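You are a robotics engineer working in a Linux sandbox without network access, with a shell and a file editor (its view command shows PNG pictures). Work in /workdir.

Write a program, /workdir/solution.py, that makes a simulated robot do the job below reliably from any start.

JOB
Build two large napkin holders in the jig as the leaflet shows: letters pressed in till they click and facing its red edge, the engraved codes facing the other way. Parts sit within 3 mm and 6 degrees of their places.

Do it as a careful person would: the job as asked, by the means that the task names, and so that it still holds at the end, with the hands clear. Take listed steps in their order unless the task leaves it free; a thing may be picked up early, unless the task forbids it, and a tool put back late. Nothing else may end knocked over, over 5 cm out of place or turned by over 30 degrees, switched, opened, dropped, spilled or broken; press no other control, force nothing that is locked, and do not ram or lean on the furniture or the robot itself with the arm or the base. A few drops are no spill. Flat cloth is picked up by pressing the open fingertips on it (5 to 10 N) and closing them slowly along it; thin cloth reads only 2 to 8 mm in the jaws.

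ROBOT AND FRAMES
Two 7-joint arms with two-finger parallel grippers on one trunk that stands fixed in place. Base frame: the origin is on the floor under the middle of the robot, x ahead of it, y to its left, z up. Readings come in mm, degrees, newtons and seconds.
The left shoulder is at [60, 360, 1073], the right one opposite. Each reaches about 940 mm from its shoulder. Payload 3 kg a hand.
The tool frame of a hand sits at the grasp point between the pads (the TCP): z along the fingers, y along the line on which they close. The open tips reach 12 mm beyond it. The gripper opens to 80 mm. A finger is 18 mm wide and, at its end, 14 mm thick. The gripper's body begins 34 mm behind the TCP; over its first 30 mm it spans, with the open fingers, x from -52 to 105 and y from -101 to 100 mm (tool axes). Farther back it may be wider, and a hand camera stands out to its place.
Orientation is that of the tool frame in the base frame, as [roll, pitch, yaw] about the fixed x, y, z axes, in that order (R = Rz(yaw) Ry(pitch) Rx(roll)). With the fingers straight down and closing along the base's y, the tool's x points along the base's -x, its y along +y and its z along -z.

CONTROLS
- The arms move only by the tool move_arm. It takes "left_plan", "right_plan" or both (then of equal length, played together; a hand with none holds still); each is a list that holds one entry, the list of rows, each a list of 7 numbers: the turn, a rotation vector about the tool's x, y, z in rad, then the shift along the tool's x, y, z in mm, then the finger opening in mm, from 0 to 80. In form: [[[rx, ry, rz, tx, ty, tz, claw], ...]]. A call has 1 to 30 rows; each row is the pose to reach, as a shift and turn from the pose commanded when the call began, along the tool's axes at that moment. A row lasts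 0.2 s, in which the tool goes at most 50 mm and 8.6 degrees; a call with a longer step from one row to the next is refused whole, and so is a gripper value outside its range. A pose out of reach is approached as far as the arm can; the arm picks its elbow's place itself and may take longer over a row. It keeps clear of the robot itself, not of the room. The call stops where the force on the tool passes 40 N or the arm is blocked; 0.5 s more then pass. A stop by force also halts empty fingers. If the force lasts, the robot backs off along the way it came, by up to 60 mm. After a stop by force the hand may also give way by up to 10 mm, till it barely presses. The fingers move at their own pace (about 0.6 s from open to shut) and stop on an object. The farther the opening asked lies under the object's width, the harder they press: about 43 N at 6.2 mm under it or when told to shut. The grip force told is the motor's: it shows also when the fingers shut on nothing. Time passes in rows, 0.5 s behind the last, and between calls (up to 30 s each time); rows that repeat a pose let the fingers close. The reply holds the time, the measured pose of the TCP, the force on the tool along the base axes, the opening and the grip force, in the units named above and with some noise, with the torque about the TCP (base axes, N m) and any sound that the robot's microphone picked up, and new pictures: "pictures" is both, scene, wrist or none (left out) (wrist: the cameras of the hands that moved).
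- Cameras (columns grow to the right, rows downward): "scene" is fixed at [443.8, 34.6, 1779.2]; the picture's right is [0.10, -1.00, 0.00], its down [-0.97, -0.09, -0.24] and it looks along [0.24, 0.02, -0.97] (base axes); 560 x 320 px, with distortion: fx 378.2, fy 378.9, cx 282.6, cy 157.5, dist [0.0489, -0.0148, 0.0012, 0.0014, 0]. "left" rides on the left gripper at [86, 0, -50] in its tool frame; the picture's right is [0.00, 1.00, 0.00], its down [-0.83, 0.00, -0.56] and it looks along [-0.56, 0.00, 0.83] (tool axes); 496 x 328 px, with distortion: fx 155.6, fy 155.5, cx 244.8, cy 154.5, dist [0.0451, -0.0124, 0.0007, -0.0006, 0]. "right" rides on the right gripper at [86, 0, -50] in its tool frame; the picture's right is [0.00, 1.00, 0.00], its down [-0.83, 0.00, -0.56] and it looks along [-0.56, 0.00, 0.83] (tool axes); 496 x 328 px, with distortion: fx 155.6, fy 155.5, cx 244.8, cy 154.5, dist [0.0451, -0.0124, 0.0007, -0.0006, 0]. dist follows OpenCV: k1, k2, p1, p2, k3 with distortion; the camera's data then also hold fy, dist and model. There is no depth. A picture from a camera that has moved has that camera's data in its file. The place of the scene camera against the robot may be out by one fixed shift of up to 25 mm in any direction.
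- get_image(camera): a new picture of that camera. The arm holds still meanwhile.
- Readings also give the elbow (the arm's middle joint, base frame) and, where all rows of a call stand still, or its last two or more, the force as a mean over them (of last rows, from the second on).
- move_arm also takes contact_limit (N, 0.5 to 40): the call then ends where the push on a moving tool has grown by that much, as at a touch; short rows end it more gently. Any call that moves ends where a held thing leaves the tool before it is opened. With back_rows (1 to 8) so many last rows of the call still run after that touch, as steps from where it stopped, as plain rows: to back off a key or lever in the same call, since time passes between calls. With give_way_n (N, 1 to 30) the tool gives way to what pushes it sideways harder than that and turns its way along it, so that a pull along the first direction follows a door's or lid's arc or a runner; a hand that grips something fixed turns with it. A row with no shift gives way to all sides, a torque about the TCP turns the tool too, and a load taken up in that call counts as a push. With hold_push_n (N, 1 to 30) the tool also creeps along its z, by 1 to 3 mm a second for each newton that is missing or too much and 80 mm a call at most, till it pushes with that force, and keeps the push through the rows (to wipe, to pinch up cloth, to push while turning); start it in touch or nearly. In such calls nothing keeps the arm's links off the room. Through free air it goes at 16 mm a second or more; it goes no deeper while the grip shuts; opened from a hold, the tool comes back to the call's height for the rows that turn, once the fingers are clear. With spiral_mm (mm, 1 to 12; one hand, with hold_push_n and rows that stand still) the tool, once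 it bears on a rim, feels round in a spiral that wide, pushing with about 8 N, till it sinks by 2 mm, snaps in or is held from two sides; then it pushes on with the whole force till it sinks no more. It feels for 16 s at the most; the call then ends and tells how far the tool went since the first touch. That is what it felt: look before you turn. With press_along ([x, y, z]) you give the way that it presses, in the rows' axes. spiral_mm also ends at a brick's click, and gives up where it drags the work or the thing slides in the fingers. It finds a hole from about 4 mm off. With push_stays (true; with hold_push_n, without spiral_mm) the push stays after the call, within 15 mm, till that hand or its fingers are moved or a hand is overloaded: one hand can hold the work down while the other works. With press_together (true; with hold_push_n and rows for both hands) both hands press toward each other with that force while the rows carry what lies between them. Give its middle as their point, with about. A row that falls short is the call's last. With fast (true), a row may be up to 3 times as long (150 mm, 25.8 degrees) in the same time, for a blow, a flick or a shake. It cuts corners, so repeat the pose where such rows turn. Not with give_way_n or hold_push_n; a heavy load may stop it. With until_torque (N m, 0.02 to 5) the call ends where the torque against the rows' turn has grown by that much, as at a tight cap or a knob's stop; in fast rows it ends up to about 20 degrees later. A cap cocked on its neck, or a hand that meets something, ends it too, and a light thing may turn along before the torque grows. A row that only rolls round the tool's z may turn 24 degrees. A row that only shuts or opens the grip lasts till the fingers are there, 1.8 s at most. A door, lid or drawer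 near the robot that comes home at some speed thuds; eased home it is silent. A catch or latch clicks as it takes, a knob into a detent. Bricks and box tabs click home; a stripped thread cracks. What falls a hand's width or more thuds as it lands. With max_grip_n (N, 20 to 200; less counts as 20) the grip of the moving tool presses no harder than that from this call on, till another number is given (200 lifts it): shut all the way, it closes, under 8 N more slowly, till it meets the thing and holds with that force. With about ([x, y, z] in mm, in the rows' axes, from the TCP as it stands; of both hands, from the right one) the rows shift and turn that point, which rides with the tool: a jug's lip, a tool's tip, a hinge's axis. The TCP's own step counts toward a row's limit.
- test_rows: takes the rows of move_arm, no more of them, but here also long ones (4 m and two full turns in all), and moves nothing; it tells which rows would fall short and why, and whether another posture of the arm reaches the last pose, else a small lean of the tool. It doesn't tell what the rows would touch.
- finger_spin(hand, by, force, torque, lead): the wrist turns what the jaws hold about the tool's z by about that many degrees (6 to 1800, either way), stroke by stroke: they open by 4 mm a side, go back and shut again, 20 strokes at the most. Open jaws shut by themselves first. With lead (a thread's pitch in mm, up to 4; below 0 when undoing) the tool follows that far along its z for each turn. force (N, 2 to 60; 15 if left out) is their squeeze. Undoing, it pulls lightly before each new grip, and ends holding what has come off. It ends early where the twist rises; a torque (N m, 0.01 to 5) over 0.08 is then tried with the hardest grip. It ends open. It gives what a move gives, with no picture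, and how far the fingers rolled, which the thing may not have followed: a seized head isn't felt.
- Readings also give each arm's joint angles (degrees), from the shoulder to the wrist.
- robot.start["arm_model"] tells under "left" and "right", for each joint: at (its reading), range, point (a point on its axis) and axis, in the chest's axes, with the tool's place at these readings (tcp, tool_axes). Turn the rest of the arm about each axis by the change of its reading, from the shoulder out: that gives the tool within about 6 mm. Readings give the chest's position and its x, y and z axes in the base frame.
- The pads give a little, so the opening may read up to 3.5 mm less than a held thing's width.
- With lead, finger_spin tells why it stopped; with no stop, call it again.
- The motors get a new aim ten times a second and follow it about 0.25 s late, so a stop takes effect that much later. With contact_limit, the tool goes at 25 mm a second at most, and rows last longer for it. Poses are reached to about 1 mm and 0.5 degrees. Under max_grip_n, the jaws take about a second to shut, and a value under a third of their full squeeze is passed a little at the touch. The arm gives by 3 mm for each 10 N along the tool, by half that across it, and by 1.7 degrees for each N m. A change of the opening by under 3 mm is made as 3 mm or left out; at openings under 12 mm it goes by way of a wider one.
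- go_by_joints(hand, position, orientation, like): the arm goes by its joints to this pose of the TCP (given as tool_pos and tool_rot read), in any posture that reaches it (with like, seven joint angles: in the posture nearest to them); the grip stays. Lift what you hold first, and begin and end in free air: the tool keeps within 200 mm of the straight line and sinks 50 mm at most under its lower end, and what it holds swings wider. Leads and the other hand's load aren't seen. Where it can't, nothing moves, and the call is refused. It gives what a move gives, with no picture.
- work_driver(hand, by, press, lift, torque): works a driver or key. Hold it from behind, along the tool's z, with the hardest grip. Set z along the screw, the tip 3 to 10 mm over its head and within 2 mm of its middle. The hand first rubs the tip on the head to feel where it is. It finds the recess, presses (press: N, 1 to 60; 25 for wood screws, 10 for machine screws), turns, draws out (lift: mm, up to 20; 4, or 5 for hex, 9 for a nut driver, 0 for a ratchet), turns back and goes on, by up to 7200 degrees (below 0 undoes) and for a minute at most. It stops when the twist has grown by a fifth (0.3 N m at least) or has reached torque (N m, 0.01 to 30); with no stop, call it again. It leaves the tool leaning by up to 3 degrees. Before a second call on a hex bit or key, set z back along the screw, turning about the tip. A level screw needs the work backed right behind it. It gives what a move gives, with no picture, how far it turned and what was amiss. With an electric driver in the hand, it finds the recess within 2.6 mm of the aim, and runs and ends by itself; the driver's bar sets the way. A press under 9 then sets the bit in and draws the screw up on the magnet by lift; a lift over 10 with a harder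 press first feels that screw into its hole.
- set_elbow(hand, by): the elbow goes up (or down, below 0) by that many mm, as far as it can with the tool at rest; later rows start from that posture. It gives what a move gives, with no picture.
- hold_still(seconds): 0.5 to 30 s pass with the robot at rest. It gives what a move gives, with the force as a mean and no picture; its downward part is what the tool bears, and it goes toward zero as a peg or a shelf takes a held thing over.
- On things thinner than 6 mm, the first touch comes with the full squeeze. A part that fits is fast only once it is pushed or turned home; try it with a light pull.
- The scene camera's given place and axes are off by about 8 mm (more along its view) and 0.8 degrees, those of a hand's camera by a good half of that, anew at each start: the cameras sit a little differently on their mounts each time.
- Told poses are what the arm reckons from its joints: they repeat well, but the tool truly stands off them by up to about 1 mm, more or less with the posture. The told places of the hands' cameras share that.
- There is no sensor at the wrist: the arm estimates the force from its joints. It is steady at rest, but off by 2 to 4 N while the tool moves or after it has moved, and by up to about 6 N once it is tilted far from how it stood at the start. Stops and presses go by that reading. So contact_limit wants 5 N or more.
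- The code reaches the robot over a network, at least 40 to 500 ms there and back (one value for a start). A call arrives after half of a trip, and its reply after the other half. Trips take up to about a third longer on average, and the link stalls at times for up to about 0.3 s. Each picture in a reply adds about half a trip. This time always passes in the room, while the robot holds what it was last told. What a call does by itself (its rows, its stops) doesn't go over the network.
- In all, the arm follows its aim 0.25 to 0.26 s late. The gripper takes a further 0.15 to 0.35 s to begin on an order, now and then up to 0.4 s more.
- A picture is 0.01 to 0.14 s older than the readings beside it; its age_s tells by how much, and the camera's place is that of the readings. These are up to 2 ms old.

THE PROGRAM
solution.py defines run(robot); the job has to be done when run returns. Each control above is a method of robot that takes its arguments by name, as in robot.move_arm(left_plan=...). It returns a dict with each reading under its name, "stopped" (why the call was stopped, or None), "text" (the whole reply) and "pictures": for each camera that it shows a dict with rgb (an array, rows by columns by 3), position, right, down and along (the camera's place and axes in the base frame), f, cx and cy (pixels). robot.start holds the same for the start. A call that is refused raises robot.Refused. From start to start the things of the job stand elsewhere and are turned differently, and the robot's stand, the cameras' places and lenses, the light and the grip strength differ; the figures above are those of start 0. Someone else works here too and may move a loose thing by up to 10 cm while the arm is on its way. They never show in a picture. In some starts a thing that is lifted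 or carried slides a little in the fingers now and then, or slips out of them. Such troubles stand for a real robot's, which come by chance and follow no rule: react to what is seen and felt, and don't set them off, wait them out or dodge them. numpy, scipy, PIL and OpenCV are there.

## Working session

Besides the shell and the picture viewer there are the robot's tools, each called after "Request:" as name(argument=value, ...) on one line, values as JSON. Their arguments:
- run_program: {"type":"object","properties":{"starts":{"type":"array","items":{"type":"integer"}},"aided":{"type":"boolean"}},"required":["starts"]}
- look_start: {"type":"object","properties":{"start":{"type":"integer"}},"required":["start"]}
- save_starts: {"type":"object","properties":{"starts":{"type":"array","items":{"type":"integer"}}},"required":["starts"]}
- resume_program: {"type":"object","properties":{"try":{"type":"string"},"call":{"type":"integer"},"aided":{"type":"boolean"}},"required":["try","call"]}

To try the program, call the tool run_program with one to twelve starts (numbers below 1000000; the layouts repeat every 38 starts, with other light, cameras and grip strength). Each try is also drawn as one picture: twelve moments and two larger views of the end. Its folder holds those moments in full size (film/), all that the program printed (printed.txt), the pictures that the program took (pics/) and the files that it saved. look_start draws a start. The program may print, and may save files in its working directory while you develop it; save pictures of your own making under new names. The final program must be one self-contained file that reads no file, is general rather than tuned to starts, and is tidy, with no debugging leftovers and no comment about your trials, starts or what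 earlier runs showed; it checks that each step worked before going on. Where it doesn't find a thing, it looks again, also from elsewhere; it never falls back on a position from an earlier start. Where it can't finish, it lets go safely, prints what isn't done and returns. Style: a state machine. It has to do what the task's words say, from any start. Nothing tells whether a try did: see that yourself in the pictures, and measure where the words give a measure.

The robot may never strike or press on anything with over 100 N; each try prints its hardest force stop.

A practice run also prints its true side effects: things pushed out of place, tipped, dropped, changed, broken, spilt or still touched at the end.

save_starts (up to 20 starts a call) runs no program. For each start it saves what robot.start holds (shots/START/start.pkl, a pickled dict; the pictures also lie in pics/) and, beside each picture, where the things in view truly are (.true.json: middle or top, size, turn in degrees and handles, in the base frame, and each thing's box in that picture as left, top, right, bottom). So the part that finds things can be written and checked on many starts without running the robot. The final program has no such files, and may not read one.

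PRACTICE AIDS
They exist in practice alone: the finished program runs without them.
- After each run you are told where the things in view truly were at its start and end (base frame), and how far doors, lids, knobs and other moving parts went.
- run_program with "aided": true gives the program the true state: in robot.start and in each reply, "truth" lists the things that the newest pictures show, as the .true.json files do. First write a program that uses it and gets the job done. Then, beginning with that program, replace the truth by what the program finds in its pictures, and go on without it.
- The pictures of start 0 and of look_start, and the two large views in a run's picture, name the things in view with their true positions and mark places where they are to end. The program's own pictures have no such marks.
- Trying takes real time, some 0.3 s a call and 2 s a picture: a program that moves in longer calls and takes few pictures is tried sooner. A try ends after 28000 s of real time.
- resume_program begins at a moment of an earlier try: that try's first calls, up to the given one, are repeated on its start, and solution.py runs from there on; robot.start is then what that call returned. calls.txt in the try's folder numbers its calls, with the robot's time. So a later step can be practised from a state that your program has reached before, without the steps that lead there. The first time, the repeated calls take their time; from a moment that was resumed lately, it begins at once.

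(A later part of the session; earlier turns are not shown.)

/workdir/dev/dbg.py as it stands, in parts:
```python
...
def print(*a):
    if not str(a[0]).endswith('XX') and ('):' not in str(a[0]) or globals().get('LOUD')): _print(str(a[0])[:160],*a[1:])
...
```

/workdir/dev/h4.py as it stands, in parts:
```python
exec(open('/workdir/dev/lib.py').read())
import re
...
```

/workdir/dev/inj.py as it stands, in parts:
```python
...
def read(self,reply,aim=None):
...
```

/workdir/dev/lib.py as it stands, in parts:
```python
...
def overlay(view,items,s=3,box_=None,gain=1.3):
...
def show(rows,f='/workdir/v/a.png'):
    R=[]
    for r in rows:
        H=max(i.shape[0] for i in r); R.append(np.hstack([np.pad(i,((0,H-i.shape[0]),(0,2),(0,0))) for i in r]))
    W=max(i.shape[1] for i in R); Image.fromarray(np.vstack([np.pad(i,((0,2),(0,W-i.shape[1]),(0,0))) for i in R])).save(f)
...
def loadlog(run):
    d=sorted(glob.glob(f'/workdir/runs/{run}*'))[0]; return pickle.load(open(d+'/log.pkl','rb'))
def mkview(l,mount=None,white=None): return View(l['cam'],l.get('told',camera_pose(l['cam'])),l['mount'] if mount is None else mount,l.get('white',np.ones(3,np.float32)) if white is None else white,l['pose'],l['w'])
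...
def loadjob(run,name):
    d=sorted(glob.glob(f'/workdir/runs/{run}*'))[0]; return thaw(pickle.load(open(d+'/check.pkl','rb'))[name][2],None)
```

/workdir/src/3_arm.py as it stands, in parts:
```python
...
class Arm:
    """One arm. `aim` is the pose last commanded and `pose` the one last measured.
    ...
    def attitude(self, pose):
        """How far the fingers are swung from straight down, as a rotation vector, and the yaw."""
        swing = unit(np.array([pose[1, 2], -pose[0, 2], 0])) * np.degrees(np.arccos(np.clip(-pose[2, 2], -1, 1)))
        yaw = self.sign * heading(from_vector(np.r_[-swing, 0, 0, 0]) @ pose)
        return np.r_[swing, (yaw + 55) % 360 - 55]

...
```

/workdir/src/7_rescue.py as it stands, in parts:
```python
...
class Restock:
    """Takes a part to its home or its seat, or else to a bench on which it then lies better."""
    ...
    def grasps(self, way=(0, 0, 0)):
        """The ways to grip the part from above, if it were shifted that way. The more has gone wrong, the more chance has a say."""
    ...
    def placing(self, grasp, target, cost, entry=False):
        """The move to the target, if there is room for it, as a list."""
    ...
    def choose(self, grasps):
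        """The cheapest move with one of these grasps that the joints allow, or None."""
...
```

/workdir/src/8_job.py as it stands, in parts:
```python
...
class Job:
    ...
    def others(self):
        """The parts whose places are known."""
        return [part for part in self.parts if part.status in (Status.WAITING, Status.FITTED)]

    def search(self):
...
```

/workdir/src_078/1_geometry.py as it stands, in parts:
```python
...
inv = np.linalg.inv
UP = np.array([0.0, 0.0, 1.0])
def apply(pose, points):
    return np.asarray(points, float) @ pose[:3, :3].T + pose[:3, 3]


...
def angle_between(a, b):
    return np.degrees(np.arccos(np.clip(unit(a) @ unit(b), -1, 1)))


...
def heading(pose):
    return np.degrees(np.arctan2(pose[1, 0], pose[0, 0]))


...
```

```bash
cd /workdir && cat dev/n.sh dev/inj.py; W=200 dev/n.sh 079_start1 'zzz' '' | sed -n '1,400p' | grep -n -i -E "left_last_8|FAILED|hang|push|tuck|plate " | sed -n 1,60p | cut -c1-200
```

```text
#!/bin/bash
# n.sh RUN [exclude regex] [include regex]
for d in /workdir/runs/$1*; do echo "## $(basename $d)"; grep -vE "^\S+ (${2:-XXX})" $d/notes.txt | grep -E "${3:-.}" | sed -E 's/^\[[0-9]+,([-0-9]+)\]/\1/; s/\[ +/[/g; s/ +\]/]/g; s/\.0([],])/\1/g; s/,//g; s/'"'"'//g' | tr -s ' ' | cut -c1-${W:-200}; done
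LOUD=False
INJ=dict(n=0,rng=None)
_seize=Arm.seize; _read=Arm.read
def seize(self,part,*a,**k):
    _seize(self,part,*a,**k)
    if INJ['rng'] is None: INJ['rng']=np.random.default_rng(int(abs(self.pose[:3,3]).sum()*1000)+globals().get('SEED',0))
    r=INJ['rng']; p,n=PROB[0 if isinstance(part,Character) else 1 if isinstance(part,Foot) else 2]
    self.drop=int(r.integers(1,n+1)) if INJ['n']<MOSTINJ and not part.failures and not part.moves and r.random()<p else 0
def read(self,reply,aim=None):
    before=getattr(self,'pose',None)
    _read(self,reply,aim)
    if self.load and getattr(self,'drop',0) and gap(before,self.pose)[0]+gap(before,self.pose)[1]>8:
        self.drop-=1
        if not self.drop:
            INJ['n']+=1; note('INJECT',self.load.name,apply(inv(self.load.kit.jig),(self.pose@self.held)[:3,3]).round())
            claw=self.claw; self.claw=min(self.opening+9,80); self.robot.move_arm(**self.plan([self.aim]*6)); self.claw=claw
            _read(self,self.robot.move_arm(**self.plan([self.aim]*6)),self.aim)
Arm.seize=seize; Arm.read=read
PROB=((0.15,7),(0.12,6),(0.08,12)); MOSTINJ=2
TUCKLOOK=True
def cap(job,state):
    if job.robot.t>globals().get('CAP',3400): raise Stop
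HOOK['check']=cap
61:50 == FIND:left_drilled_plate 448
62:51 find left drilled plate [0.14 -0.52 0.06 -0.07 0.04 -0.09] 0.96 10
63:51 == TAKE:left_drilled_plate 453
64:51 seize left drilled plate 26.40 27.00
65:51 == INSTALL:left_drilled_plate 473
72:53 seize left drilled plate 5.30 5.50
74:56 plate [0.26 -0.12 -0.35 -0.1 0.06 0.16] 0.60 10 foot [-0.53 0.28 -0.54 0.46 -0.02 0.18] 0.98
77:57 stands left drilled plate 1.46 -1.35 0.43 0.84
78:57 == FIND:right_drilled_plate 532
79:58 find right drilled plate [-0.52 -0.79 0.13 -0.06 -0.32 0.12] 0.95 10
80:58 == TAKE:right_drilled_plate 536
81:58 seize right drilled plate 26.40 27.00
82:58 == INSTALL:right_drilled_plate 556
89:60 seize right drilled plate 5.40 5.50
91:63 plate [0.29 -0.42 -0.03 -0.2 -0.12 -0.33] 0.59 10 foot [0.27 0.25 -0.34 0.25 0.01 -0.1] 0.96
94:64 stands right drilled plate -2.92 -4.06 0.26 0.90
108:67 plate [-0.39 0.08 -0.04 -0.15 1.04 -0.71] 9 0.56
109:68 plate [0.6 0.01 -0.06 0.08 0.84 0.2] 9 0.63
110:69 plate [1.1 -0. -0.02 0.06 0.83 0.64] 9 0.61
112:70 plate [0.71 0.04 -0.09 -0.21 0.97 0.53] 9 0.63
114:70 push 0 3 6 10 10 14 16 18 w -4.00 click 
131:73 plate [-0.43 -0.3 -0.01 0.3 0.97 0.52] 7 0.81
132:74 plate [-0.18 -0.12 -0.06 0.09 0.77 0.42] 7 0.59
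134:75 plate [-0.26 -0.14 -0.08 0.3 0.88 0.65] 8 0.61
136:76 plate [-0.18 -0.25 -0.1 0.39 1. -0.09] 5 0.58
137:76 hang 6.00 force 1.40 kin 6.45 depth 7.21
138:77 plate [0.12 -0.1 -0.08 0.42 0.99 -0.18] 4 0.53
139:77 hang 4.79 force 3.60 kin 6.13 depth 7.01
140:78 tuck 3.50 78
141:78 push 4 9 11 12 14 w -2.00 click 
147:78 == FIND:left_last_8 820
149:80 == TAKE:left_last_8 826
153:80 == INSTALL:left_last_8 847
158:81 plate [0.08 -0.17 -0.03 -1.1 1.01 -0.33] 5 0.58
159:82 plate [0.45 -0.12 -0. -1.13 1.37 -0.] 5 0.66
161:83 plate [0.32 -0.04 -0.03 -1.22 0.78 0.01] 5 0.64
163:84 plate [0.54 0. 0.07 -1.26 0.82 -0.24] 2 0.59
164:84 hang 6.00 force 3.70 kin 6.49 depth 6.80
165:85 tuck 2.40 85
166:85 push 8 10 12 13 18 20 22 24 26 28 30 32 35 w -14.00 
167:85 push 8 13 16 18 20 21 22 24 27 30 34 w -13.00 
168:85 push 11 5 6 9 10 8 9 7 6 6 6 7 4 3 4 5 4 4 w -23.50 
170:85 FAILED INSTALL left last 8 it did not click
171:85 == RECOVER:left_last_8 968
180:85 == SEARCH:left_last_8 1003
207:150 FAILED SEARCH left last 8 it was not found
208:150 == RECOVER:left_last_8+ 1522
210:150 == SEARCH:left_last_8+ 1533
237:215 FAILED SEARCH left last 8 it was not found
238:215 == RECOVER:left_last_8++ 2026
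240:215 == SEARCH:left_last_8++ 2036
267:280 FAILED SEARCH left last 8 it was not found
268:280 == RECOVER:left_last_8+++ 2532
270:280 == SEARCH:left_last_8+++ 2542
297:345 FAILED SEARCH left last 8 it was not found
298:345 == RECOVER:left_last_8++++ 3068
312:348 plate [-1.36 0.2 0.22 -1.6 0.45 4.45] 1 0.13
313:349 plate [-7.67 0.92 0.19 -3.36 1.13 -3.02] 2 0.10
314:350 plate [-6.08 1.56 0.1 -3.42 2.21 -1.49] 2 0.12
316:351 plate [5.45 3.29 0.01 -3.37 1.49 7.58] 1 0.10
```

```bash
cd /workdir && cat dev/lib.py dev/h1.py dev/dbg.py; ls runs/079_start1 runs/079_start1/film; ls runs/079_start1/pics | sed -n '80,90p'
```

```text
import glob,pickle,json,sys
from PIL import Image, ImageDraw
exec(''.join(open(f).read() for f in sorted(glob.glob('/workdir/src/[1-9]_*.py'))+['/workdir/dev/dbg.py']))
np.set_printoptions(precision=2,suppress=True,linewidth=170)
def overlay(view,items,s=3,box_=None,gain=1.3):
    im=Image.fromarray(np.clip(view.rgb*255*gain*(0.75+.25*view.free[...,None]),0,255).astype(np.uint8)); im=im.resize((im.width*s,im.height*s),Image.BICUBIC); d=ImageDraw.Draw(im); allp=[]
    for shape,pose in items:
        for p in view.project(apply(pose,np.vstack([shape.points,shape.holes]))):
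            x,y=(p+.5)*s; d.ellipse([x-1,y-1,x+.5,y+.5],fill=(0,255,255))
            if p[0]>-500: allp.append((x,y))
    if box_ is True and allp:
        a=np.array(allp); lo=np.maximum(a.min(0)-20*s,0); hi=np.minimum(a.max(0)+20*s,im.size); im=im.crop((*lo.astype(int),*hi.astype(int)))
    return np.array(im)
def show(rows,f='/workdir/v/a.png'):
    R=[]
    for r in rows:
        H=max(i.shape[0] for i in r); R.append(np.hstack([np.pad(i,((0,H-i.shape[0]),(0,2),(0,0))) for i in r]))
    W=max(i.shape[1] for i in R); Image.fromarray(np.vstack([np.pad(i,((0,2),(0,W-i.shape[1]),(0,0))) for i in R])).save(f)
def desc(p): return np.r_[p[:3,3],Rotation.from_matrix(p[:3,:3]).as_euler('xyz',degrees=True)]
def loadlog(run):
    d=sorted(glob.glob(f'/workdir/runs/{run}*'))[0]; return pickle.load(open(d+'/log.pkl','rb'))
def mkview(l,mount=None,white=None): return View(l['cam'],l.get('told',camera_pose(l['cam'])),l['mount'] if mount is None else mount,l.get('white',np.ones(3,np.float32)) if white is None else white,l['pose'],l['w'])
def flat(view,plane,half,s,gain=1.4,step=10,pts=None):
    im,_=view.flatten(view.rgb,plane,half,s); im=Image.fromarray(np.clip(im*255*gain,0,255).astype(np.uint8)); d=ImageDraw.Draw(im); cx,cy=im.width//2,im.height//2
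    if step:
        for u in range(-int(half[0])//step*step,int(half[0])+1,step):
            for v in range(-int(half[1])//step*step,int(half[1])+1,step):
                r=1.5 if u==0 or v==0 else .6; d.ellipse([cx+u*s-r,cy-v*s-r,cx+u*s+r,cy-v*s+r],fill=(0,255,255))
            if u%(2*step)==0: d.text((cx+u*s,2),str(u),fill=(255,255,0))
        for v in range(-int(half[1])//step*step,int(half[1])+1,step):
            if v%(2*step)==0: d.text((2,cy-v*s),str(v),fill=(255,255,0))
    if pts is not None:
        for p in pts: d.ellipse([cx+p[0]*s-.8,cy-p[1]*s-.8,cx+p[0]*s+.8,cy-p[1]*s+.8],fill=(255,0,255))
    return np.array(im)
def loadjob(run,name):
    d=sorted(glob.glob(f'/workdir/runs/{run}*'))[0]; return thaw(pickle.load(open(d+'/check.pkl','rb'))[name][2],None)
exec(open('/workdir/dev/g8.py').read().split("if __name__")[0])
rows=[]
for run,key,n in (('078_start7','left_5',0),('078_start5','left_last_8',0),('078_start5','left_last_8',1),('078_start4','left_last_8',0),('078_start4','left_5',0)):
    H=hang_views(run,key)[n]; p=H['part']; row=[]
    for l in (H['before'],H['hang'][-1][0]):
        v=mkview(l); c=v.project(apply(l['pose']@p.arm.held,(-5,5,-5))).astype(int); s=5; sl=np.s_[(c[1]-22)*s:(c[1]+22)*s,(c[0]-45)*s:(c[0]+35)*s]
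        im=np.ascontiguousarray(overlay(v,[],s,gain=2.2)[sl]); cv2.putText(im,run[4:]+' '+H['res'],(3,14),0,.5,(0,255,255)); row.append(im)
        print(run,[(t['name'][-5:],t['centre'],t['yaw'],t['tilt']) for t in l['truth'] if t['centre'][2]>765 and ('digit' in t['name'] or 'drilled' in t['name'] and t['centre'][1]>p.kit.jig[1,3])])
    rows.append(row)
show(rows)


# ---- debug
import pickle, base64, io, time
np.set_printoptions(precision=2,suppress=True,linewidth=200)
_print=print
def print(*a):
    if not str(a[0]).endswith('XX') and ('):' not in str(a[0]) or globals().get('LOUD')): _print(str(a[0])[:160],*a[1:])
def desc(p): return np.r_[p[:3,3],Rotation.from_matrix(p[:3,:3]).as_euler('xyz',degrees=True)]
def extra(text):
    return ' | '.join(l for l in text.split('\n') if l.strip() and not any(l.startswith(k) for k in ('stops so far','time_s','left_','right_','chest','left joints','right joints')))
LOG=[]; CHECK={}; CALLS=[0]; OUT=[]; HOOK={}
def note(*a): OUT.append(f'[{CALLS[0]},{len(LOG)-1}] '+' '.join('%.2f'%x if isinstance(x,float) else str(x) for x in a))
class Counting:
    def __init__(s,r): s.r=r; s.start=r.start; s.Refused=r.Refused; s.t=r.start['time_s']; s.dt=0
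    def __getattr__(s,n):
        def call(**k):
            reply=getattr(s.r,n)(**k); CALLS[0]+=1; s.last=reply
            if 'time_s' in reply and n!='get_image': s.dt=reply['time_s']-s.t; s.t=reply['time_s']; s.gf={h:reply[h+'_gripper_force'] for h in ('left','right')}
            t=extra(reply.get('text',''))
            if n not in('get_image','test_rows') and t and 'changed by as much' not in t and t!='heard: snap': note('  !',n,t[:200])
            return reply
        return call
_look=Arm.look
def look(self):
    v=_look(self); reply=self.robot.last
    LOG.append(dict(side=self.side,cam=dict(reply['pictures'][self.side]),pose=self.pose,w=self.opening,mount=self.mount,white=self.white,told=v.told,truth=reply.get('truth'),call=CALLS[0],q=self.joints))
    v.idx=len(LOG)-1; v.truth=reply.get('truth') or []
    return v
Arm.look=look
def truths(a,names=('digit','letter')):
    if not globals().get('TRUTHS'): return []
    return [(t['name'][-5:],t['centre'],t['yaw'],t['tilt']) for t in a.look().truth if any(n in t['name'] for n in names) and t['centre'][2]>765]
_move=Arm.move
def move(self,*t,**k):
    try: return _move(self,*t,**k)
    except Failed:
        note('MOVE FAILED target',desc(t[-1]),'at',desc(self.pose),'q',self.joints); raise
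Arm.move=move
def freeze(job):
    """The job's state as plain data, with references to its objects, shapes and enums by name."""
    objs=[job,*job.arms,*job.kits,*job.parts]; G={id(v):k for k,v in globals().items() if isinstance(v,Shape)}
    def enc(v):
        for i,o in enumerate(objs):
            if v is o: return ('@obj',i)
        if id(v) in G: return ('@glob',G[id(v)])
        if isinstance(v,Enum): return ('@enum',v.name)
        if isinstance(v,Glyph): return ('@glyph',GLYPHS.index(v))
        if isinstance(v,(list,tuple)): return [enc(x) for x in v]
        return v
    return [(type(o).__name__,{k:enc(v) for k,v in vars(o).items() if k not in('robot','rescue','pictures')}) for o in objs]
def thaw(data,robot):
    objs=[object.__new__(globals()[n]) for n,_ in data]
    def dec(v):
        if isinstance(v,list): return [dec(x) for x in v]
        if isinstance(v,tuple): return {'@obj':lambda i:objs[i],'@glob':lambda k:globals()[k],'@enum':lambda k:Status.__members__.get(k) or State[k],'@glyph':lambda i:GLYPHS[i]}[v[0]](v[1])
        return v
    for o,(n,d) in zip(objs,data):
        vars(o).update({k:dec(v) for k,v in d.items()})
        if n in('Job','Arm'): o.robot=robot
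    for o in objs:
        if isinstance(o,Part) and not hasattr(o,'body'):
            o.moves=0; o.body=np.vstack([o.shape.points,o.shape.points-(0,0,o.shape.thickness)]+([o.glyph.pins-(0,0,PIN_LENGTH)] if isinstance(o,Character) else []))
            if isinstance(o,Plate): o.block=o.kit.other.place(315,22.5,51.3)
            if isinstance(o,DrilledPlate): o.home=o.block
    return objs[0]
class Stop(Exception): pass
def checkpoint(job,state):
    name=state.name+(':'+job.part.name.replace(' ','_') if job.part and state.name not in('CHOOSE','INSPECT','FINISH') else '')
    if state.name!='CHOOSE':
        while name in CHECK: name+='+'
        CHECK[name]=(CALLS[0],state.name,freeze(job))
        note('==',name,'%.0f'%job.robot.t)
        if name==globals().get('TO'): raise Stop
        if 'check' in HOOK: HOOK['check'](job,state)
def main(robot):
    if 'STATE' in globals():
        CALLS[0],state,data=pickle.loads(base64.b64decode(STATE)); job=thaw(data,robot)
        job.run(State[state])
    else: Job(robot).run()
def run(robot):
    try: main(Counting(robot))
    except Stop: print('stopped')
    finally:
        pickle.dump(LOG,open('log.pkl','wb')); pickle.dump(CHECK,open('check.pkl','wb')); open('notes.txt','w').write('\n'.join(OUT)+'\n')
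runs/079_start1:
calls.txt
check.pkl
film
film.png
log.pkl
notes.txt
pics
printed.txt
solution.py

runs/079_start1/film:
00_0s.png
01_74s.png
02_157s.png
03_378s.png
04_644s.png
05_884s.png
06_1209s.png
07_1649s.png
08_2137s.png
09_2627s.png
10_3067s.png
11_3560s.png
1066_left.png
1073_left.json
1073_left.png
1079_left.json
1079_left.png
1083_left.json
1083_left.png
1089_left.json
1089_left.png
108_right.json
108_right.png
```

```bash
cd /workdir && cat > dev/k1.py <<'E'
exec(open('/workdir/dev/lib.py').read())
run=sys.argv[1]; idx=[int(a) for a in sys.argv[2].split(',')]; s=int(sys.argv[3]) if len(sys.argv)>3 else 2
L=loadlog(run); ims=[]
for i in idx:
    v=mkview(L[i]); im=overlay(v,[],s,gain=1.8)
    if len(sys.argv)>4:
        x0,y0,x1,y1=[int(a)*s for a in sys.argv[4].split(',')]; im=im[y0:y1,x0:x1]
    im=np.ascontiguousarray(im); cv2.putText(im,str(i),(3,14),0,.5,(0,255,255)); ims.append(im)
    print(i,[(t['name'][-9:],[round(c,1) for c in t['centre']],t['yaw'],t['tilt']) for t in L[i]['truth'] if t['centre'][2]>765 and ('digit' in t['name'] or 'letter' in t['name'] or 'drilled' in t['name'])][:7])
n=max(1,1500//ims[0].shape[1]); show([ims[k:k+n] for k in range(0,len(ims),n)])
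E
python3 dev/k1.py 079_start1/ 83,84,85,86 4 160,110,340,250 2>&1 | cut -c1-420; sed -n 147,180p runs/079_start1/notes.txt | cut -c1-200
```

```text
Traceback (most recent call last):
  File "/workdir/dev/k1.py", line 3, in <module>
    L=loadlog(run); ims=[]
  File "<string>", line 21, in loadlog
NotADirectoryError: [Errno 20] Not a directory: '/workdir/runs/079_start1/calls.txt/log.pkl'
[491,80] find left last 8 [ 0.46  0.56  0.1   0.22 -0.06  0.15] 0.93 0
[491,80] == TAKE:left_last_8 826
[493,80] touch 0.36 [-2.4  2.3  9.4]
[498,80] grip [-0.   -0.    0.2   0.01  0.15  0.2 ]
[499,80] seize left last 8 17.90 19.25
[500,80] == INSTALL:left_last_8 847
[502,80] joints left [ 40.  36.  -8. 109. -42.  48. -85.] 2.5
[503,80] joints left [ 42.  38.  -5. 111. -70.  57. -38.] 2.0
[504,80] joints left [  40.   38.   -1.  118. -102.   65.  -24.] 1.6
[505,80] joints left [  35.   34.   -2.  129. -143.   60.  -10.] 1.9
[507,81] plate [ 0.08 -0.17 -0.03 -1.1   1.01 -0.33] 5 0.58
[512,82] plate [ 0.45 -0.12 -0.   -1.13  1.37 -0.  ] 5 0.66
[514,83] in hand [-0.   0.2  0.  -0.6] 0.88 17.80
[514,83] plate [ 0.32 -0.04 -0.03 -1.22  0.78  0.01] 5 0.64
[521,83] before 0 0.20 []
[524,84] plate [ 0.54  0.    0.07 -1.26  0.82 -0.24] 2 0.59
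[524,84] hang 6.00 force 3.70 kin 6.49 depth 6.80
[526,85] tuck 2.40 85
[540,85] push 8 10 12 13 18 20 22 24 26 28 30 32 35 w -14.00  
[553,85] push 8 13 16 18 20 21 22 24 27 30 34 w -13.00  
[573,85] push 11 5 6 9 10 8 9 7 6 6 6 7 4 3 4 5 4 4 w -23.50  
[574,85]   ! move_arm stopped in row 6 (right hand): the force on the tool passed its limit at 40 N (the readings are from after the stop) (hand on the other arm); the commanded pose is now the measur
[574,85] FAILED INSTALL left last 8 it did not click
[574,85] == RECOVER:left_last_8 968
[579,85] end []
[581,85] joints left [  36.   38.    4.  118. -103.   67.  -25.] 1.9
[582,85] joints left [ 37.  38.   0. 111. -72.  59. -37.] 1.5
[583,85] joints left [ 37.  36.  -5. 109. -44.  50. -84.] 2.1
[584,85] joints left [  25.   32.    0.  115.   -0.   32. -155.] 2.5
[586,85] off [ 1.1  -0.3   0.12  3.09  3.52 -3.95]
[588,85] joints right [  14.   -1.    2.  129.   -0.   52. -119.] 5.3
[592,85] joints left [  16.   -1.   -0.  129.    0.   52. -119.] 1.9
[593,85] == SEARCH:left_last_8 1003
[609,89] lead [-163.      2.     16.05] 0.54
```

```bash
cd /workdir && sed -i "s#d=sorted(glob.glob(f'/workdir/runs/{run}\*'))\[0\]#d=rundir(run)#g" dev/lib.py && cat >> dev/lib.py <<'E'
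def rundir(run):
    import os
    return f'/workdir/runs/{run}' if os.path.isdir(f'/workdir/runs/{run}') else sorted(glob.glob(f'/workdir/runs/{run}*'))[0]
E
python3 dev/k1.py 079_start1 83,84,85,86 4 160,110,340,250 2>&1 | cut -c1-420
```

```text
83 [('led plate', [733.0, -90.0, 805.0], -90.0, 90), ('led plate', [733.0, 101.0, 806.0], -90.0, 91), ('git eight', [730.0, 124.0, 785.0], -90.0, 91), ('igit five', [730.0, 102.0, 785.0], -90.0, 91), ('git eight', [705.0, 79.0, 785.0], -87.0, 90)]
84 [('led plate', [733.0, -90.0, 805.0], -90.0, 90), ('led plate', [733.0, 101.0, 806.0], -90.0, 91), ('git eight', [730.0, 124.0, 785.0], -90.0, 91), ('igit five', [730.0, 102.0, 785.0], -90.0, 91), ('git eight', [728.0, 79.0, 785.0], -88.0, 89)]
85 [('led plate', [733.0, -90.0, 805.0], -90.0, 90), ('led plate', [733.0, 101.0, 806.0], -90.0, 91), ('git eight', [730.0, 124.0, 785.0], -90.0, 91), ('igit five', [730.0, 102.0, 785.0], -90.0, 91), ('git eight', [728.0, 79.0, 785.0], -87.0, 88)]
86 [('led plate', [733.0, -90.0, 805.0], -90.0, 90), ('git eight', [781.0, 125.0, 768.0], -88.0, 16), ('igit five', [781.0, 103.0, 769.0], -88.0, 16)]
```

View /workdir/v/a.png

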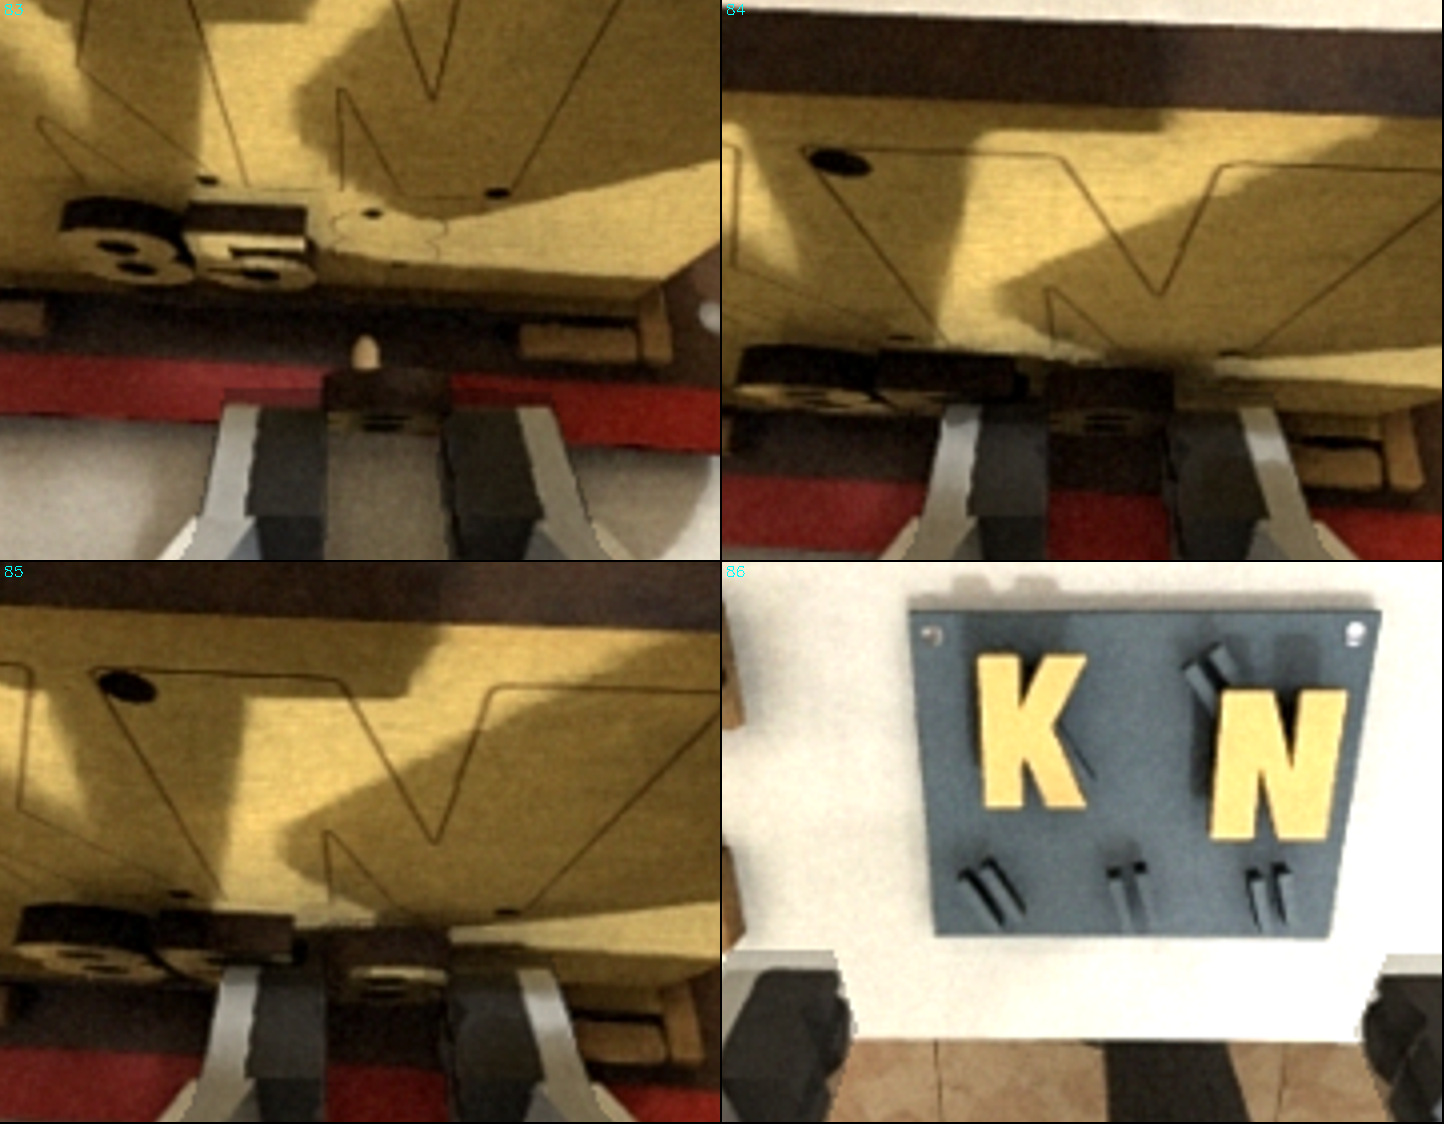

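```bash
cd /workdir && seg(){ awk "/== $2 /{f=1} f{print; n++} n>=$3{exit}" runs/$1/notes.txt | grep -v -E "joints|before" | sed -E 's/^\[[0-9]+,([-0-9]+)\]/\1/; s/\[ +/[/g; s/ +\]/]/g' | tr -s ' ' | cut -c1-150; }; echo 12; seg 079_start12 FIND:left_K 24; echo 16;  seg 079_start16 FIND:right_K 24; echo 7; seg 079_start7 FIND:right_N 34; echo 19; seg 079_start19 FIND:right_N 30
```

```text
12
84 == FIND:left_K 936
86 find left K [0.24 0.6 0.44 -0.05 -0.01 -0.04] 1.00 0
86 == TAKE:left_K 943
86 touch -0.06 [-1.9 2. 4.9]
86 grip [-0. 0.1 -0.03 -0.02 -0. -0.11]
86 seize left K 25.60 26.70
86 == INSTALL:left_K 977
87 plate [-0.23 -0.11 -0.06 -1.13 0.73 -0.81] 2 0.96
88 plate [1.31 -0.03 -0.02 -1.22 0.78 0.16] 3 0.60
89 in hand [-4.11 0.67 1.09 0.] 0.62 23.90
89 plate [0.48 0.14 -0.06 -1.36 0.87 0.24] 3 0.57
89 push 6 9 12 14 16 18 21 23 25 29 w -7.00 
90 in hand [-3.77 1.31 0.87 -0.] 0.60 23.50
90 FAILED INSTALL left K it has slid in the fingers
90 == RECOVER:left_K 1026
90 end []
16
129 == FIND:right_K 1973
131 find right K [0.49 -0.04 -0.95 -0.18 0.05 -0.05] 0.98 0
131 == TAKE:right_K 1980
131 touch 0.81 [-0.8 1. 8.7]
131 grip [0.2 0. -0.2 -0.03 0.08 -0.1]
131 seize right K 25.50 26.70
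131 == INSTALL:right_K 1999
132 plate [1.07 0.57 -0. -0.27 0.97 -0.34] 3 0.49
133 plate [2.29 0.07 -0.04 0.01 1.06 -0.3] 3 0.45
134 in hand [-0.32 -0.31 -0.09 -0.] 0.64 25.50
134 plate [0.12 -0.02 -0.03 6.36 1.25 -1.01] 0 0.49
134 push 6 8 9 12 14 15 18 20 22 24 27 w -8.50 
135 in hand [-1.68 -0.52 0.38 -0.] 0.53 25.20
135 FAILED INSTALL right K it has slid in the fingers
135 == RECOVER:right_K 2069
135 end []
7
134 == FIND:right_N 1850
136 find right N [-0.86 -0.34 -0.05 0.08 0.12 0.28] 0.93 0
136 == TAKE:right_N 1856
136 touch -0.12 [-2.4 -1.1 4.9]
136 grip [-0.1 0.2 0.02 -0.24 -0.07 0.2]
136 seize right N 37.30 38.55
136 == INSTALL:right_N 1878
137 plate [-0.04 1.47 0.05 -0.31 0.86 -0.71] 1 0.67
138 plate [2.55 1.48 -0.28 -0.41 0.91 -0.48] 0 0.58
139 in hand [0.12 -0.04 0.43 0.] 0.50 37.30
139 plate [1.02 1.54 -0.41 -0.16 1.11 -1.54] 0 0.62
140 plate [-0.34 1.28 -0.41 -0.98 1.32 -2.48] 0 0.58
140 hang 6.00 force 0.90 kin 6.74 depth 8.86
141 plate [-1.61 1.52 -0.47 0.28 1.17 -2.7] 0 0.60
141 hang 3.50 force 4.60 kin 5.81 depth 9.21
142 plate [-1.5 1.69 -0.62 0.7 1.3 -2.5] 0 0.59
142 hang 3.50 force 7.30 kin 5.47 depth 8.57
143 in hand [0.11 -0.06 0.2 0.01] 0.66 37.40
143 plate [2.01 1.38 -0.63 -0.31 1.2 -0.83] 0 0.60
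144 plate [-1.99 1.92 -0.7 4.63 1.46 -0.06] 0 0.56
144 hang 6.00 force 4.30 kin 6.94 depth 9.39
145 plate [-1.36 1.45 -0.63 2.75 1.47 -1.15] 0 0.58
145 hang 6.00 force 4.30 kin 5.61 depth 8.76
146 in hand [-0.17 -0.2 0.92 0.] 0.49 37.40
146 plate [2.54 1.29 -0.77 -0.42 1.26 -2.25] 1 0.60
147 plate [-1.03 1.58 -0.63 0.17 1.45 -3.11] 0 0.62
147 hang 6.00 force 5.20 kin 6.30 depth 10.28
19
190 == FIND:right_N 2872
192 find right N [-5.99 -3.26 0.43 -0.22 0.6 -9.25] 0.98 0
192 == TAKE:right_N 2879
192 touch 0.98 [-0.2 -0.6 8.6]
192 grip [0.1 0. -0.18 -0.18 0.18 0.21]
192 seize right N 37.40 38.55
192 == INSTALL:right_N 2911
193 plate [-0.73 0.61 0.13 -1.65 2.21 -1.63] 2 0.77
194 plate [0.49 0.9 -0.05 -2.04 2.23 -2.02] 1 0.75
195 in hand [0.23 -0.22 -3.4 -0.01] 0.68 37.20
195 plate [0.73 0.92 -0.07 -1.88 2.29 -1.95] 1 0.76
196 plate [-1.48 0.95 -0.04 -1.77 2.34 -2.89] 1 0.73
196 hang 6.00 force 7.50 kin 9.12 depth 11.99
197 in hand [-0.28 -0.29 -3.91 0.01] 0.67 37.20
197 plate [0.73 1.03 -0.11 -1.78 2.36 -1.49] 1 0.76
198 plate [-0.8 1.09 -0.19 -1.85 2.52 -2.95] 1 0.71
198 hang 6.00 force 6.90 kin 8.88 depth 11.62
199 in hand [-0.27 -0.26 -3.95 0.01] 0.63 37.20
199 plate [0.62 1.1 -0.14 -1.8 2.43 -1.63] 1 0.77
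200 plate [0.11 0.88 -0.1 -2.02 2.61 -2.11] 0 0.68
200 hang 6.00 force 3.80 kin 7.02 depth 7.93
201 plate [-1.01 0.56 0.22 -2.22 2.61 -2.12] 0 0.65
201 hang 4.07 force 6.60 kin 6.35 depth 8.24
```

```bash
cd /workdir && python3 dev/k1.py 079_start16 132,133,134 1 >/dev/null && cp v/a.png v/b.png && python3 dev/k1.py 079_start7 137,138,139 1 > /dev/null && python3 -c "
from PIL import Image
a=Image.open('/workdir/v/a.png');b=Image.open('/workdir/v/b.png');c=Image.new('RGB',(a.width,a.height*2));c.paste(b,(0,0));c.paste(a,(0,a.height));c.save('/workdir/v/a.png')"
```

```text
(no output)
```

View /workdir/v/a.png

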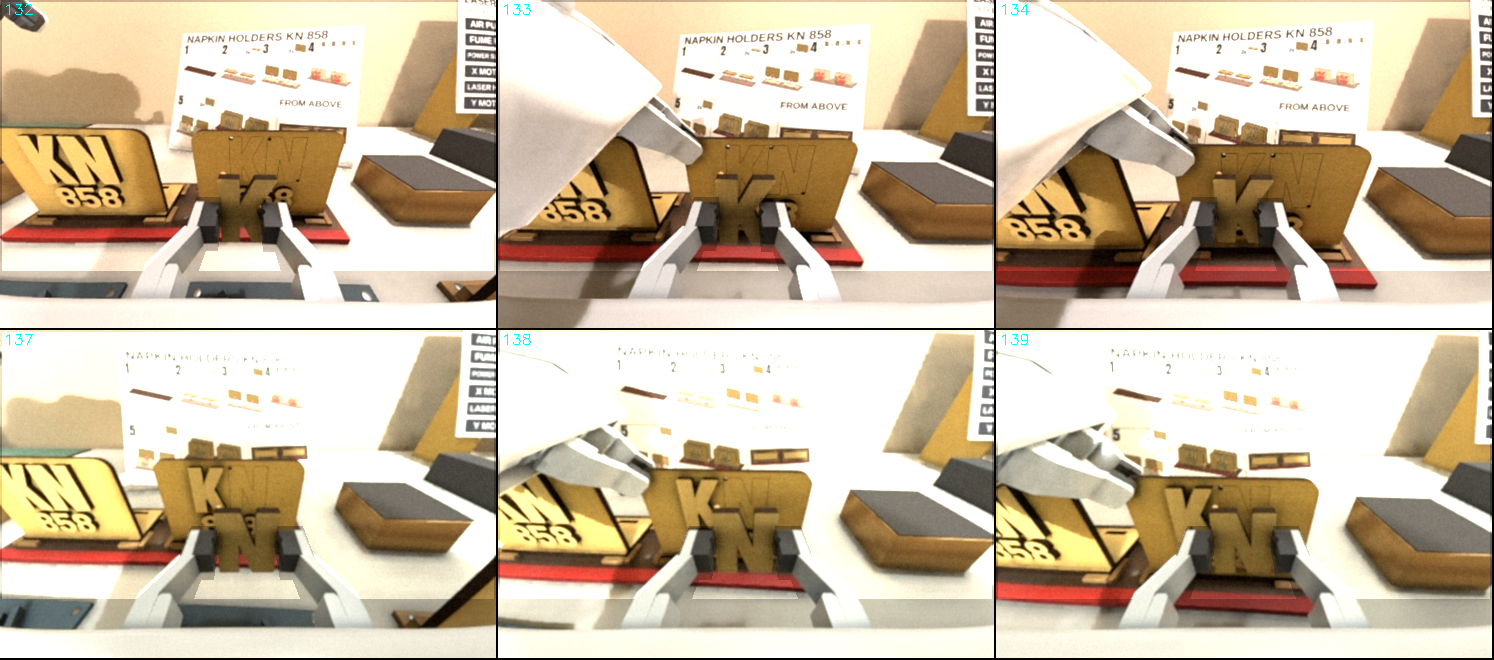

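```bash
cd /workdir && ls runs | sed 's/_start.*//' | sort -u | tail -12 | tr '\n' ' '; cat > dev/k2.py <<'E'
import glob,re,sys,collections
C=collections.defaultdict(collections.Counter)
for d in sorted(sum([glob.glob(f'/workdir/runs/{r}_*') for r in sys.argv[1:]],[])):
    try: T=open(d+'/notes.txt').read()
    except: continue
    for seg in re.split(r'\n(?=\S+ == )',T):
        m=re.match(r'\S+ == INSTALL:(left|right)_(first_8|5|last_8|K|N)(\+*) ',seg)
        if not m: continue
        tries=len(re.findall(r' before ',seg)); f=re.search(r'FAILED INSTALL \w+ (?:first 8|5|last 8|K|N) (.*)',seg)
        res='ok%d'%min(tries,3) if not f else ('inj' if 'INJECT' in seg else f.group(1)[:18])
        C[m.group(2)][res]+=1
        if f and res not in('inj',) and 'slipped' not in res or res in('ok3','ok2'):
            ih=re.findall(r'in hand \[(.*?)\] (\S+)',seg)
            print(d[-11:],m.group(1),m.group(2),res,tries,'hand',re.sub(' +',' ',ih[0][0]) if ih else '')
for k,c in C.items(): print(k,dict(c))
E
python3 dev/k2.py 074 075 076 077 078 079
```

```text
068 069 070 071 072 073 074 075 076 077 078 079 /074_start1 left 5 ok3 3 hand -0. 0. 0. -0.8
074_start19 left K it has slid in the 0 hand -0.67 0.51 -6.04 -0. 
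/074_start5 right last_8 it has slid in the 0 hand -0. 2. 0. -0.2
/074_start8 left 5 it did not click 1 hand -0. 0. 0. -0.4
/077_start1 right N ok3 3 hand  0.14 -0.09 -0.05 -0. 
077_start10 left 5 it did not click 1 hand -0. 0.2 0. -0.8
078_start10 left 5 ok2 2 hand  0. 0.2 0. -0.4
/078_start5 left last_8 it did not click 1 hand -0. 0.2 0. -0. 
/078_start5 left last_8 it did not click 1 hand -0. 0.2 0. 0. 
/078_start5 right last_8 its pins did not f 8 hand  0. 0.4 0. -0.2
/078_start5 right N ok2 2 hand  0.01 0.01 -0.12 0.01
/078_start6 right last_8 it has slid in the 0 hand  0. -1.4 -0. 1.4
/078_start7 left 5 it did not click 1 hand  0. 0. 0. -0.
/078_start8 right first_8 it has slid in the 0 hand -0. 1.8 -0. -0.6
/079_start1 left last_8 it did not click 1 hand -0. 0.2 0. -0.6
/079_start1 left K its pins did not f 8 hand -0.1 -0.15 -0.22 -0. 
079_start11 left N it has slid in the 0 hand -0.35 -0.1 -0.03 0. 
079_start12 left K it has slid in the 1 hand -4.11 0.67 1.09 0. 
079_start16 right K it has slid in the 1 hand -0.32 -0.31 -0.09 -0. 
079_start16 right K it has slid in the 5 hand -0.25 -0.31 -0.22 0. 
079_start19 right N it has slid in the 7 hand  0.23 -0.22 -3.4 -0.01
079_start20 right N it did not click 1 hand -0.24 -0.05 -0.4 0.01
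079_start20 right N it did not click 2 hand  0.02 -0.05 0.41 0. 
/079_start7 right N ok3 7 hand  0.12 -0.04 0.43 0. 
first_8 {'ok1': 62, 'it slipped out of ': 5, 'inj': 4, 'it has slid in the': 1}
5 {'ok3': 1, 'ok1': 60, 'it did not click': 3, 'ok2': 1, 'inj': 5}
last_8 {'ok1': 58, 'it slipped out of ': 5, 'it has slid in the': 2, 'it did not click': 3, 'inj': 4, 'its pins did not f': 1}
K {'ok1': 59, 'it has slid in the': 4, 'it slipped out of ': 5, 'inj': 2, 'its pins did not f': 1}
N {'it slipped out of ': 3, 'ok1': 55, 'ok3': 2, 'ok2': 1, 'it has slid in the': 2, 'it did not click': 2}
```

```bash
cd /workdir && seg(){ awk "/== $2 /{f=1} f{print; n++} n>=$3{exit}" runs/$1/notes.txt | grep -v -E "joints|before" | sed -E 's/^\[[0-9]+,([-0-9]+)\]/\1/; s/\[ +/[/g; s/ +\]/]/g' | tr -s ' ' | cut -c1-170; }; seg 079_start12 RECOVER:left_K 50; cat dev/g1.py
```

```text
90 == RECOVER:left_K 1026
90 end []
91 in hand [-8.21 2.38 -0.75 0.68 -3.95 -2.41] 0.84
91 laid 0.36 [-1.8 1.2 0.]
91 == SEARCH:left_K 1098
94 examine left K [-82.71 -95.4 -10.31 5.1 -8.16 -4.86] 0.98 3
94 == RESTOCK:left_K 1116
94 move left 52.50 1.26 16.98 [-0. -0. 86.] [-0. -4. 45.] [-223. -224. 2. 3. -5. -45.] False
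94 seize left K 51.70 52.50
95 in hand [3.52 0.28 -1.74 0.29 -0.65 0.43] 0.65
95 laid 0.98 [-1.1 1. 1.1]
95 == SEARCH:left_K+ 1161
98 examine left K [-82.18 -94.95 -10.41 4.79 -8.39 -46.55] 0.98 3
98 == RESTOCK:left_K+ 1190
98 move left 52.50 1.19 16.36 [-0. -0. 44.] [-0. -0. 90.] [-224. -224. 4. 0. -8. 0.] False
98 seize left K 51.70 52.50
99 in hand [4.16 0.73 -1.01 0.34 -0.31 -0.07] 0.74
99 laid -0.44 [-1. 0.9 0.]
99 == SEARCH:left_K++ 1243
102 examine left K [-84.12 -94.02 -10.28 4.97 -8.07 0.23] 0.98 3
102 == RESTOCK:left_K++ 1273
102 move left 52.50 1.23 16.96 [0. -0. 91.] [-0. -4. 45.] [-223. -224. 2. 3. -5. -45.] False
102 seize left K 51.70 52.50
103 in hand [2.94 1.89 -1.6 0.5 -0.77 0.28] 0.65
103 laid 0.83 [-0.7 0.7 0.6]
103 == SEARCH:left_K+++ 1316
106 examine left K [-84.03 -94.84 -10.39 4.74 -8.31 -45.17] 0.98 3
106 == RESTOCK:left_K+++ 1346
106 move left 52.50 1.17 16.35 [-0. -0. 45.] [-0. -0. 90.] [-224. -224. 4. 0. -8. 0.] False
106 seize left K 51.70 52.50
107 in hand [3.4 0.16 -1.09 0.9 -0.32 0.07] 0.75
107 laid 0.21 [-0.4 1.2 -0.4]
107 == SEARCH:left_K++++ 1392
exec(open('/workdir/dev/lib.py').read())
import time
from multiprocessing import Pool
cv2.setNumThreads(1)
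SETS=pickle.load(open('/workdir/dev/sets.pkl','rb')); REF=pickle.load(open('/workdir/dev/ref.pkl','rb')); POSES=pickle.load(open('/workdir/dev/poses.pkl','rb'))
Arm.reaches=lambda self,*t: True
def load(k):
    s=SETS[k]; job=thaw(s['job'],None); part=job.parts[s['part']]; part.status=Status.ASTRAY; part.failures=1
    for a in job.arms: a.white=REF[s['run']][a.side]; a.load=None
    if isinstance(part,EngravedPlate): part.home=part.block
    return s,job,part
def D(job,p): return '%s y%.0f t%.0f'%(apply(inv(job.kits[0].jig),p[:3,3]).round(0),heading(inv(job.kits[0].jig)@p),angle_between(p[:3,2],UP))
def one(k):
    s,job,part=load(k)
    if POSES[k] is None: return f'{k} none'
    part.pose=POSES[k]; t0=time.time(); r=Restock(part,job.kits,job.others()); t1=time.time()
    G=r.grasps(); t2=time.time()
    m=r.choose(G); t3=time.time()
    txt=f'{k} F{job.kits[0].jig[0,3]-200:.0f} {part.name} {D(job,part.pose)} | {len(G)} {t2-t1:.1f} {t3-t2:.1f}s'
    if m: txt+=f' | {m.grasp.arm.side[0]} w{m.grasp.width:.0f} c{m.grasp.cost:.0f}/{m.cost:.0f} {m.grasp.arm.attitude(m.grasp.tool)[[0,1,3]].round()} > {m.grasp.arm.attitude(m.tool)[[0,1,3]].round()} '+('ENTRY' if m.entry else 'HOME' if gap(m.target,part.home)[0]<3 and gap(m.target,part.home)[1]<1 else D(job,m.target))
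    return txt
if __name__=='__main__':
    ks=[int(a) for a in sys.argv[1:]] or range(len(SETS))
    for r in Pool(2).map(one,ks): print(r)
```

```bash
cd /workdir && cat > dev/k3.py <<'E'
exec(open('/workdir/dev/lib.py').read())
Arm.reaches=lambda self,*t: True
def D(job,p): return '%s y%.0f t%.0f'%(apply(inv(job.kits[0].jig),p[:3,3]).round(0),heading(inv(job.kits[0].jig)@p),angle_between(p[:3,2],UP))
job=loadjob(sys.argv[1],sys.argv[2]); part=job.part
print(part.name,D(job,part.pose),part.failures,part.moves)
r=Restock(part,job.kits,job.others()); G=r.grasps()
W=collections=Counter(round(g.width) for g in G); print(W)
for w in W:
    g=min((g for g in G if round(g.width)==w),key=lambda g:g.cost); ms=[m for g in G if round(g.width)==w for m in r.placing(g,part.home,0)]
    m=min(ms,key=lambda m:m.cost,default=None)
    print(w,'best grasp %.1f'%g.cost,g.arm.side,g.arm.attitude(g.tool)[[0,1,3]].round(),'| home',len(ms),m and ('%.1f %.1f'%(m.grasp.cost,m.cost),m.grasp.arm.side,m.grasp.arm.attitude(m.grasp.tool)[[0,1,3]].round(),m.grasp.arm.attitude(m.tool)[[0,1,3]].round()))
m=r.choose(G); print(m and (m.cost,D(job,m.target)))
E
python3 dev/k3.py 079_start12 RESTOCK:left_K; python3 dev/k3.py 079_start12 RESTOCK:left_K+;  python3 dev/k3.py 079_start16 RESTOCK:right_K;  python3 dev/k3.py 079_start5 RESTOCK:right_K; python3 dev/k3.py 079_start5 RESTOCK:right_K++
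```

```text
left K [-224. -225.    2.] y-5 t10 1 0
Counter({59: 88, 27: 64, 53: 43})
59 best grasp 14.7 left [  0.  -0. 101.] | home 11 ('17.8 23.0', 'left', array([15., -5., 71.]), array([22., -6., 75.]))
27 best grasp 8.4 left [-0.  0. -5.] | home 2 ('18.4 26.4', 'left', array([ -2., -24.,  -5.]), array([ -0., -19.,  -0.]))
53 best grasp 1.3 left [-0. -0. 86.] | home 0 None
(np.float64(16.981600429761194), '[-223. -224.    2.] y-45 t6')
left K [-223. -224.    2.] y-47 t10 1 1
Counter({59: 91, 53: 38, 27: 24})
59 best grasp 14.6 left [-0. -0. 59.] | home 2 ('31.4 37.3', 'left', array([ 12., -21.,  29.]), array([30., -8., 75.]))
27 best grasp 8.1 left [ -0.   0. 133.] | home 2 ('14.6 23.5', 'left', array([-17., -16., 133.]), array([ -0., -19., 180.]))
53 best grasp 1.2 left [-0. -0. 44.] | home 0 None
(np.float64(16.360032307107524), '[-224. -224.    4.] y0 t8')
right K [ 221. -224.    1.] y-1 t10 1 0
Counter({27: 152, 59: 151, 53: 82})
59 best grasp 14.7 right [ 0. -0. 76.] | home 21 ('17.3 17.8', 'right', array([  8.,  -2., 106.]), array([ 14.,  -4., 105.]))
27 best grasp 8.8 left [ -0. -16.  -2.] | home 12 ('14.6 16.5', 'left', array([ -1., -32.,  -2.]), array([ -0., -27.,  -0.]))
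53 best grasp 1.3 right [-0. -0. 91.] | home 0 None
(np.float64(16.97232453147189), '[ 221. -223.    2.] y-45 t6')
right K [ 106. -122.   11.] y-9 t15 1 0
Counter()
None
right K [ 112. -105.    7.] y3 t12 2 2
Counter()
None
```

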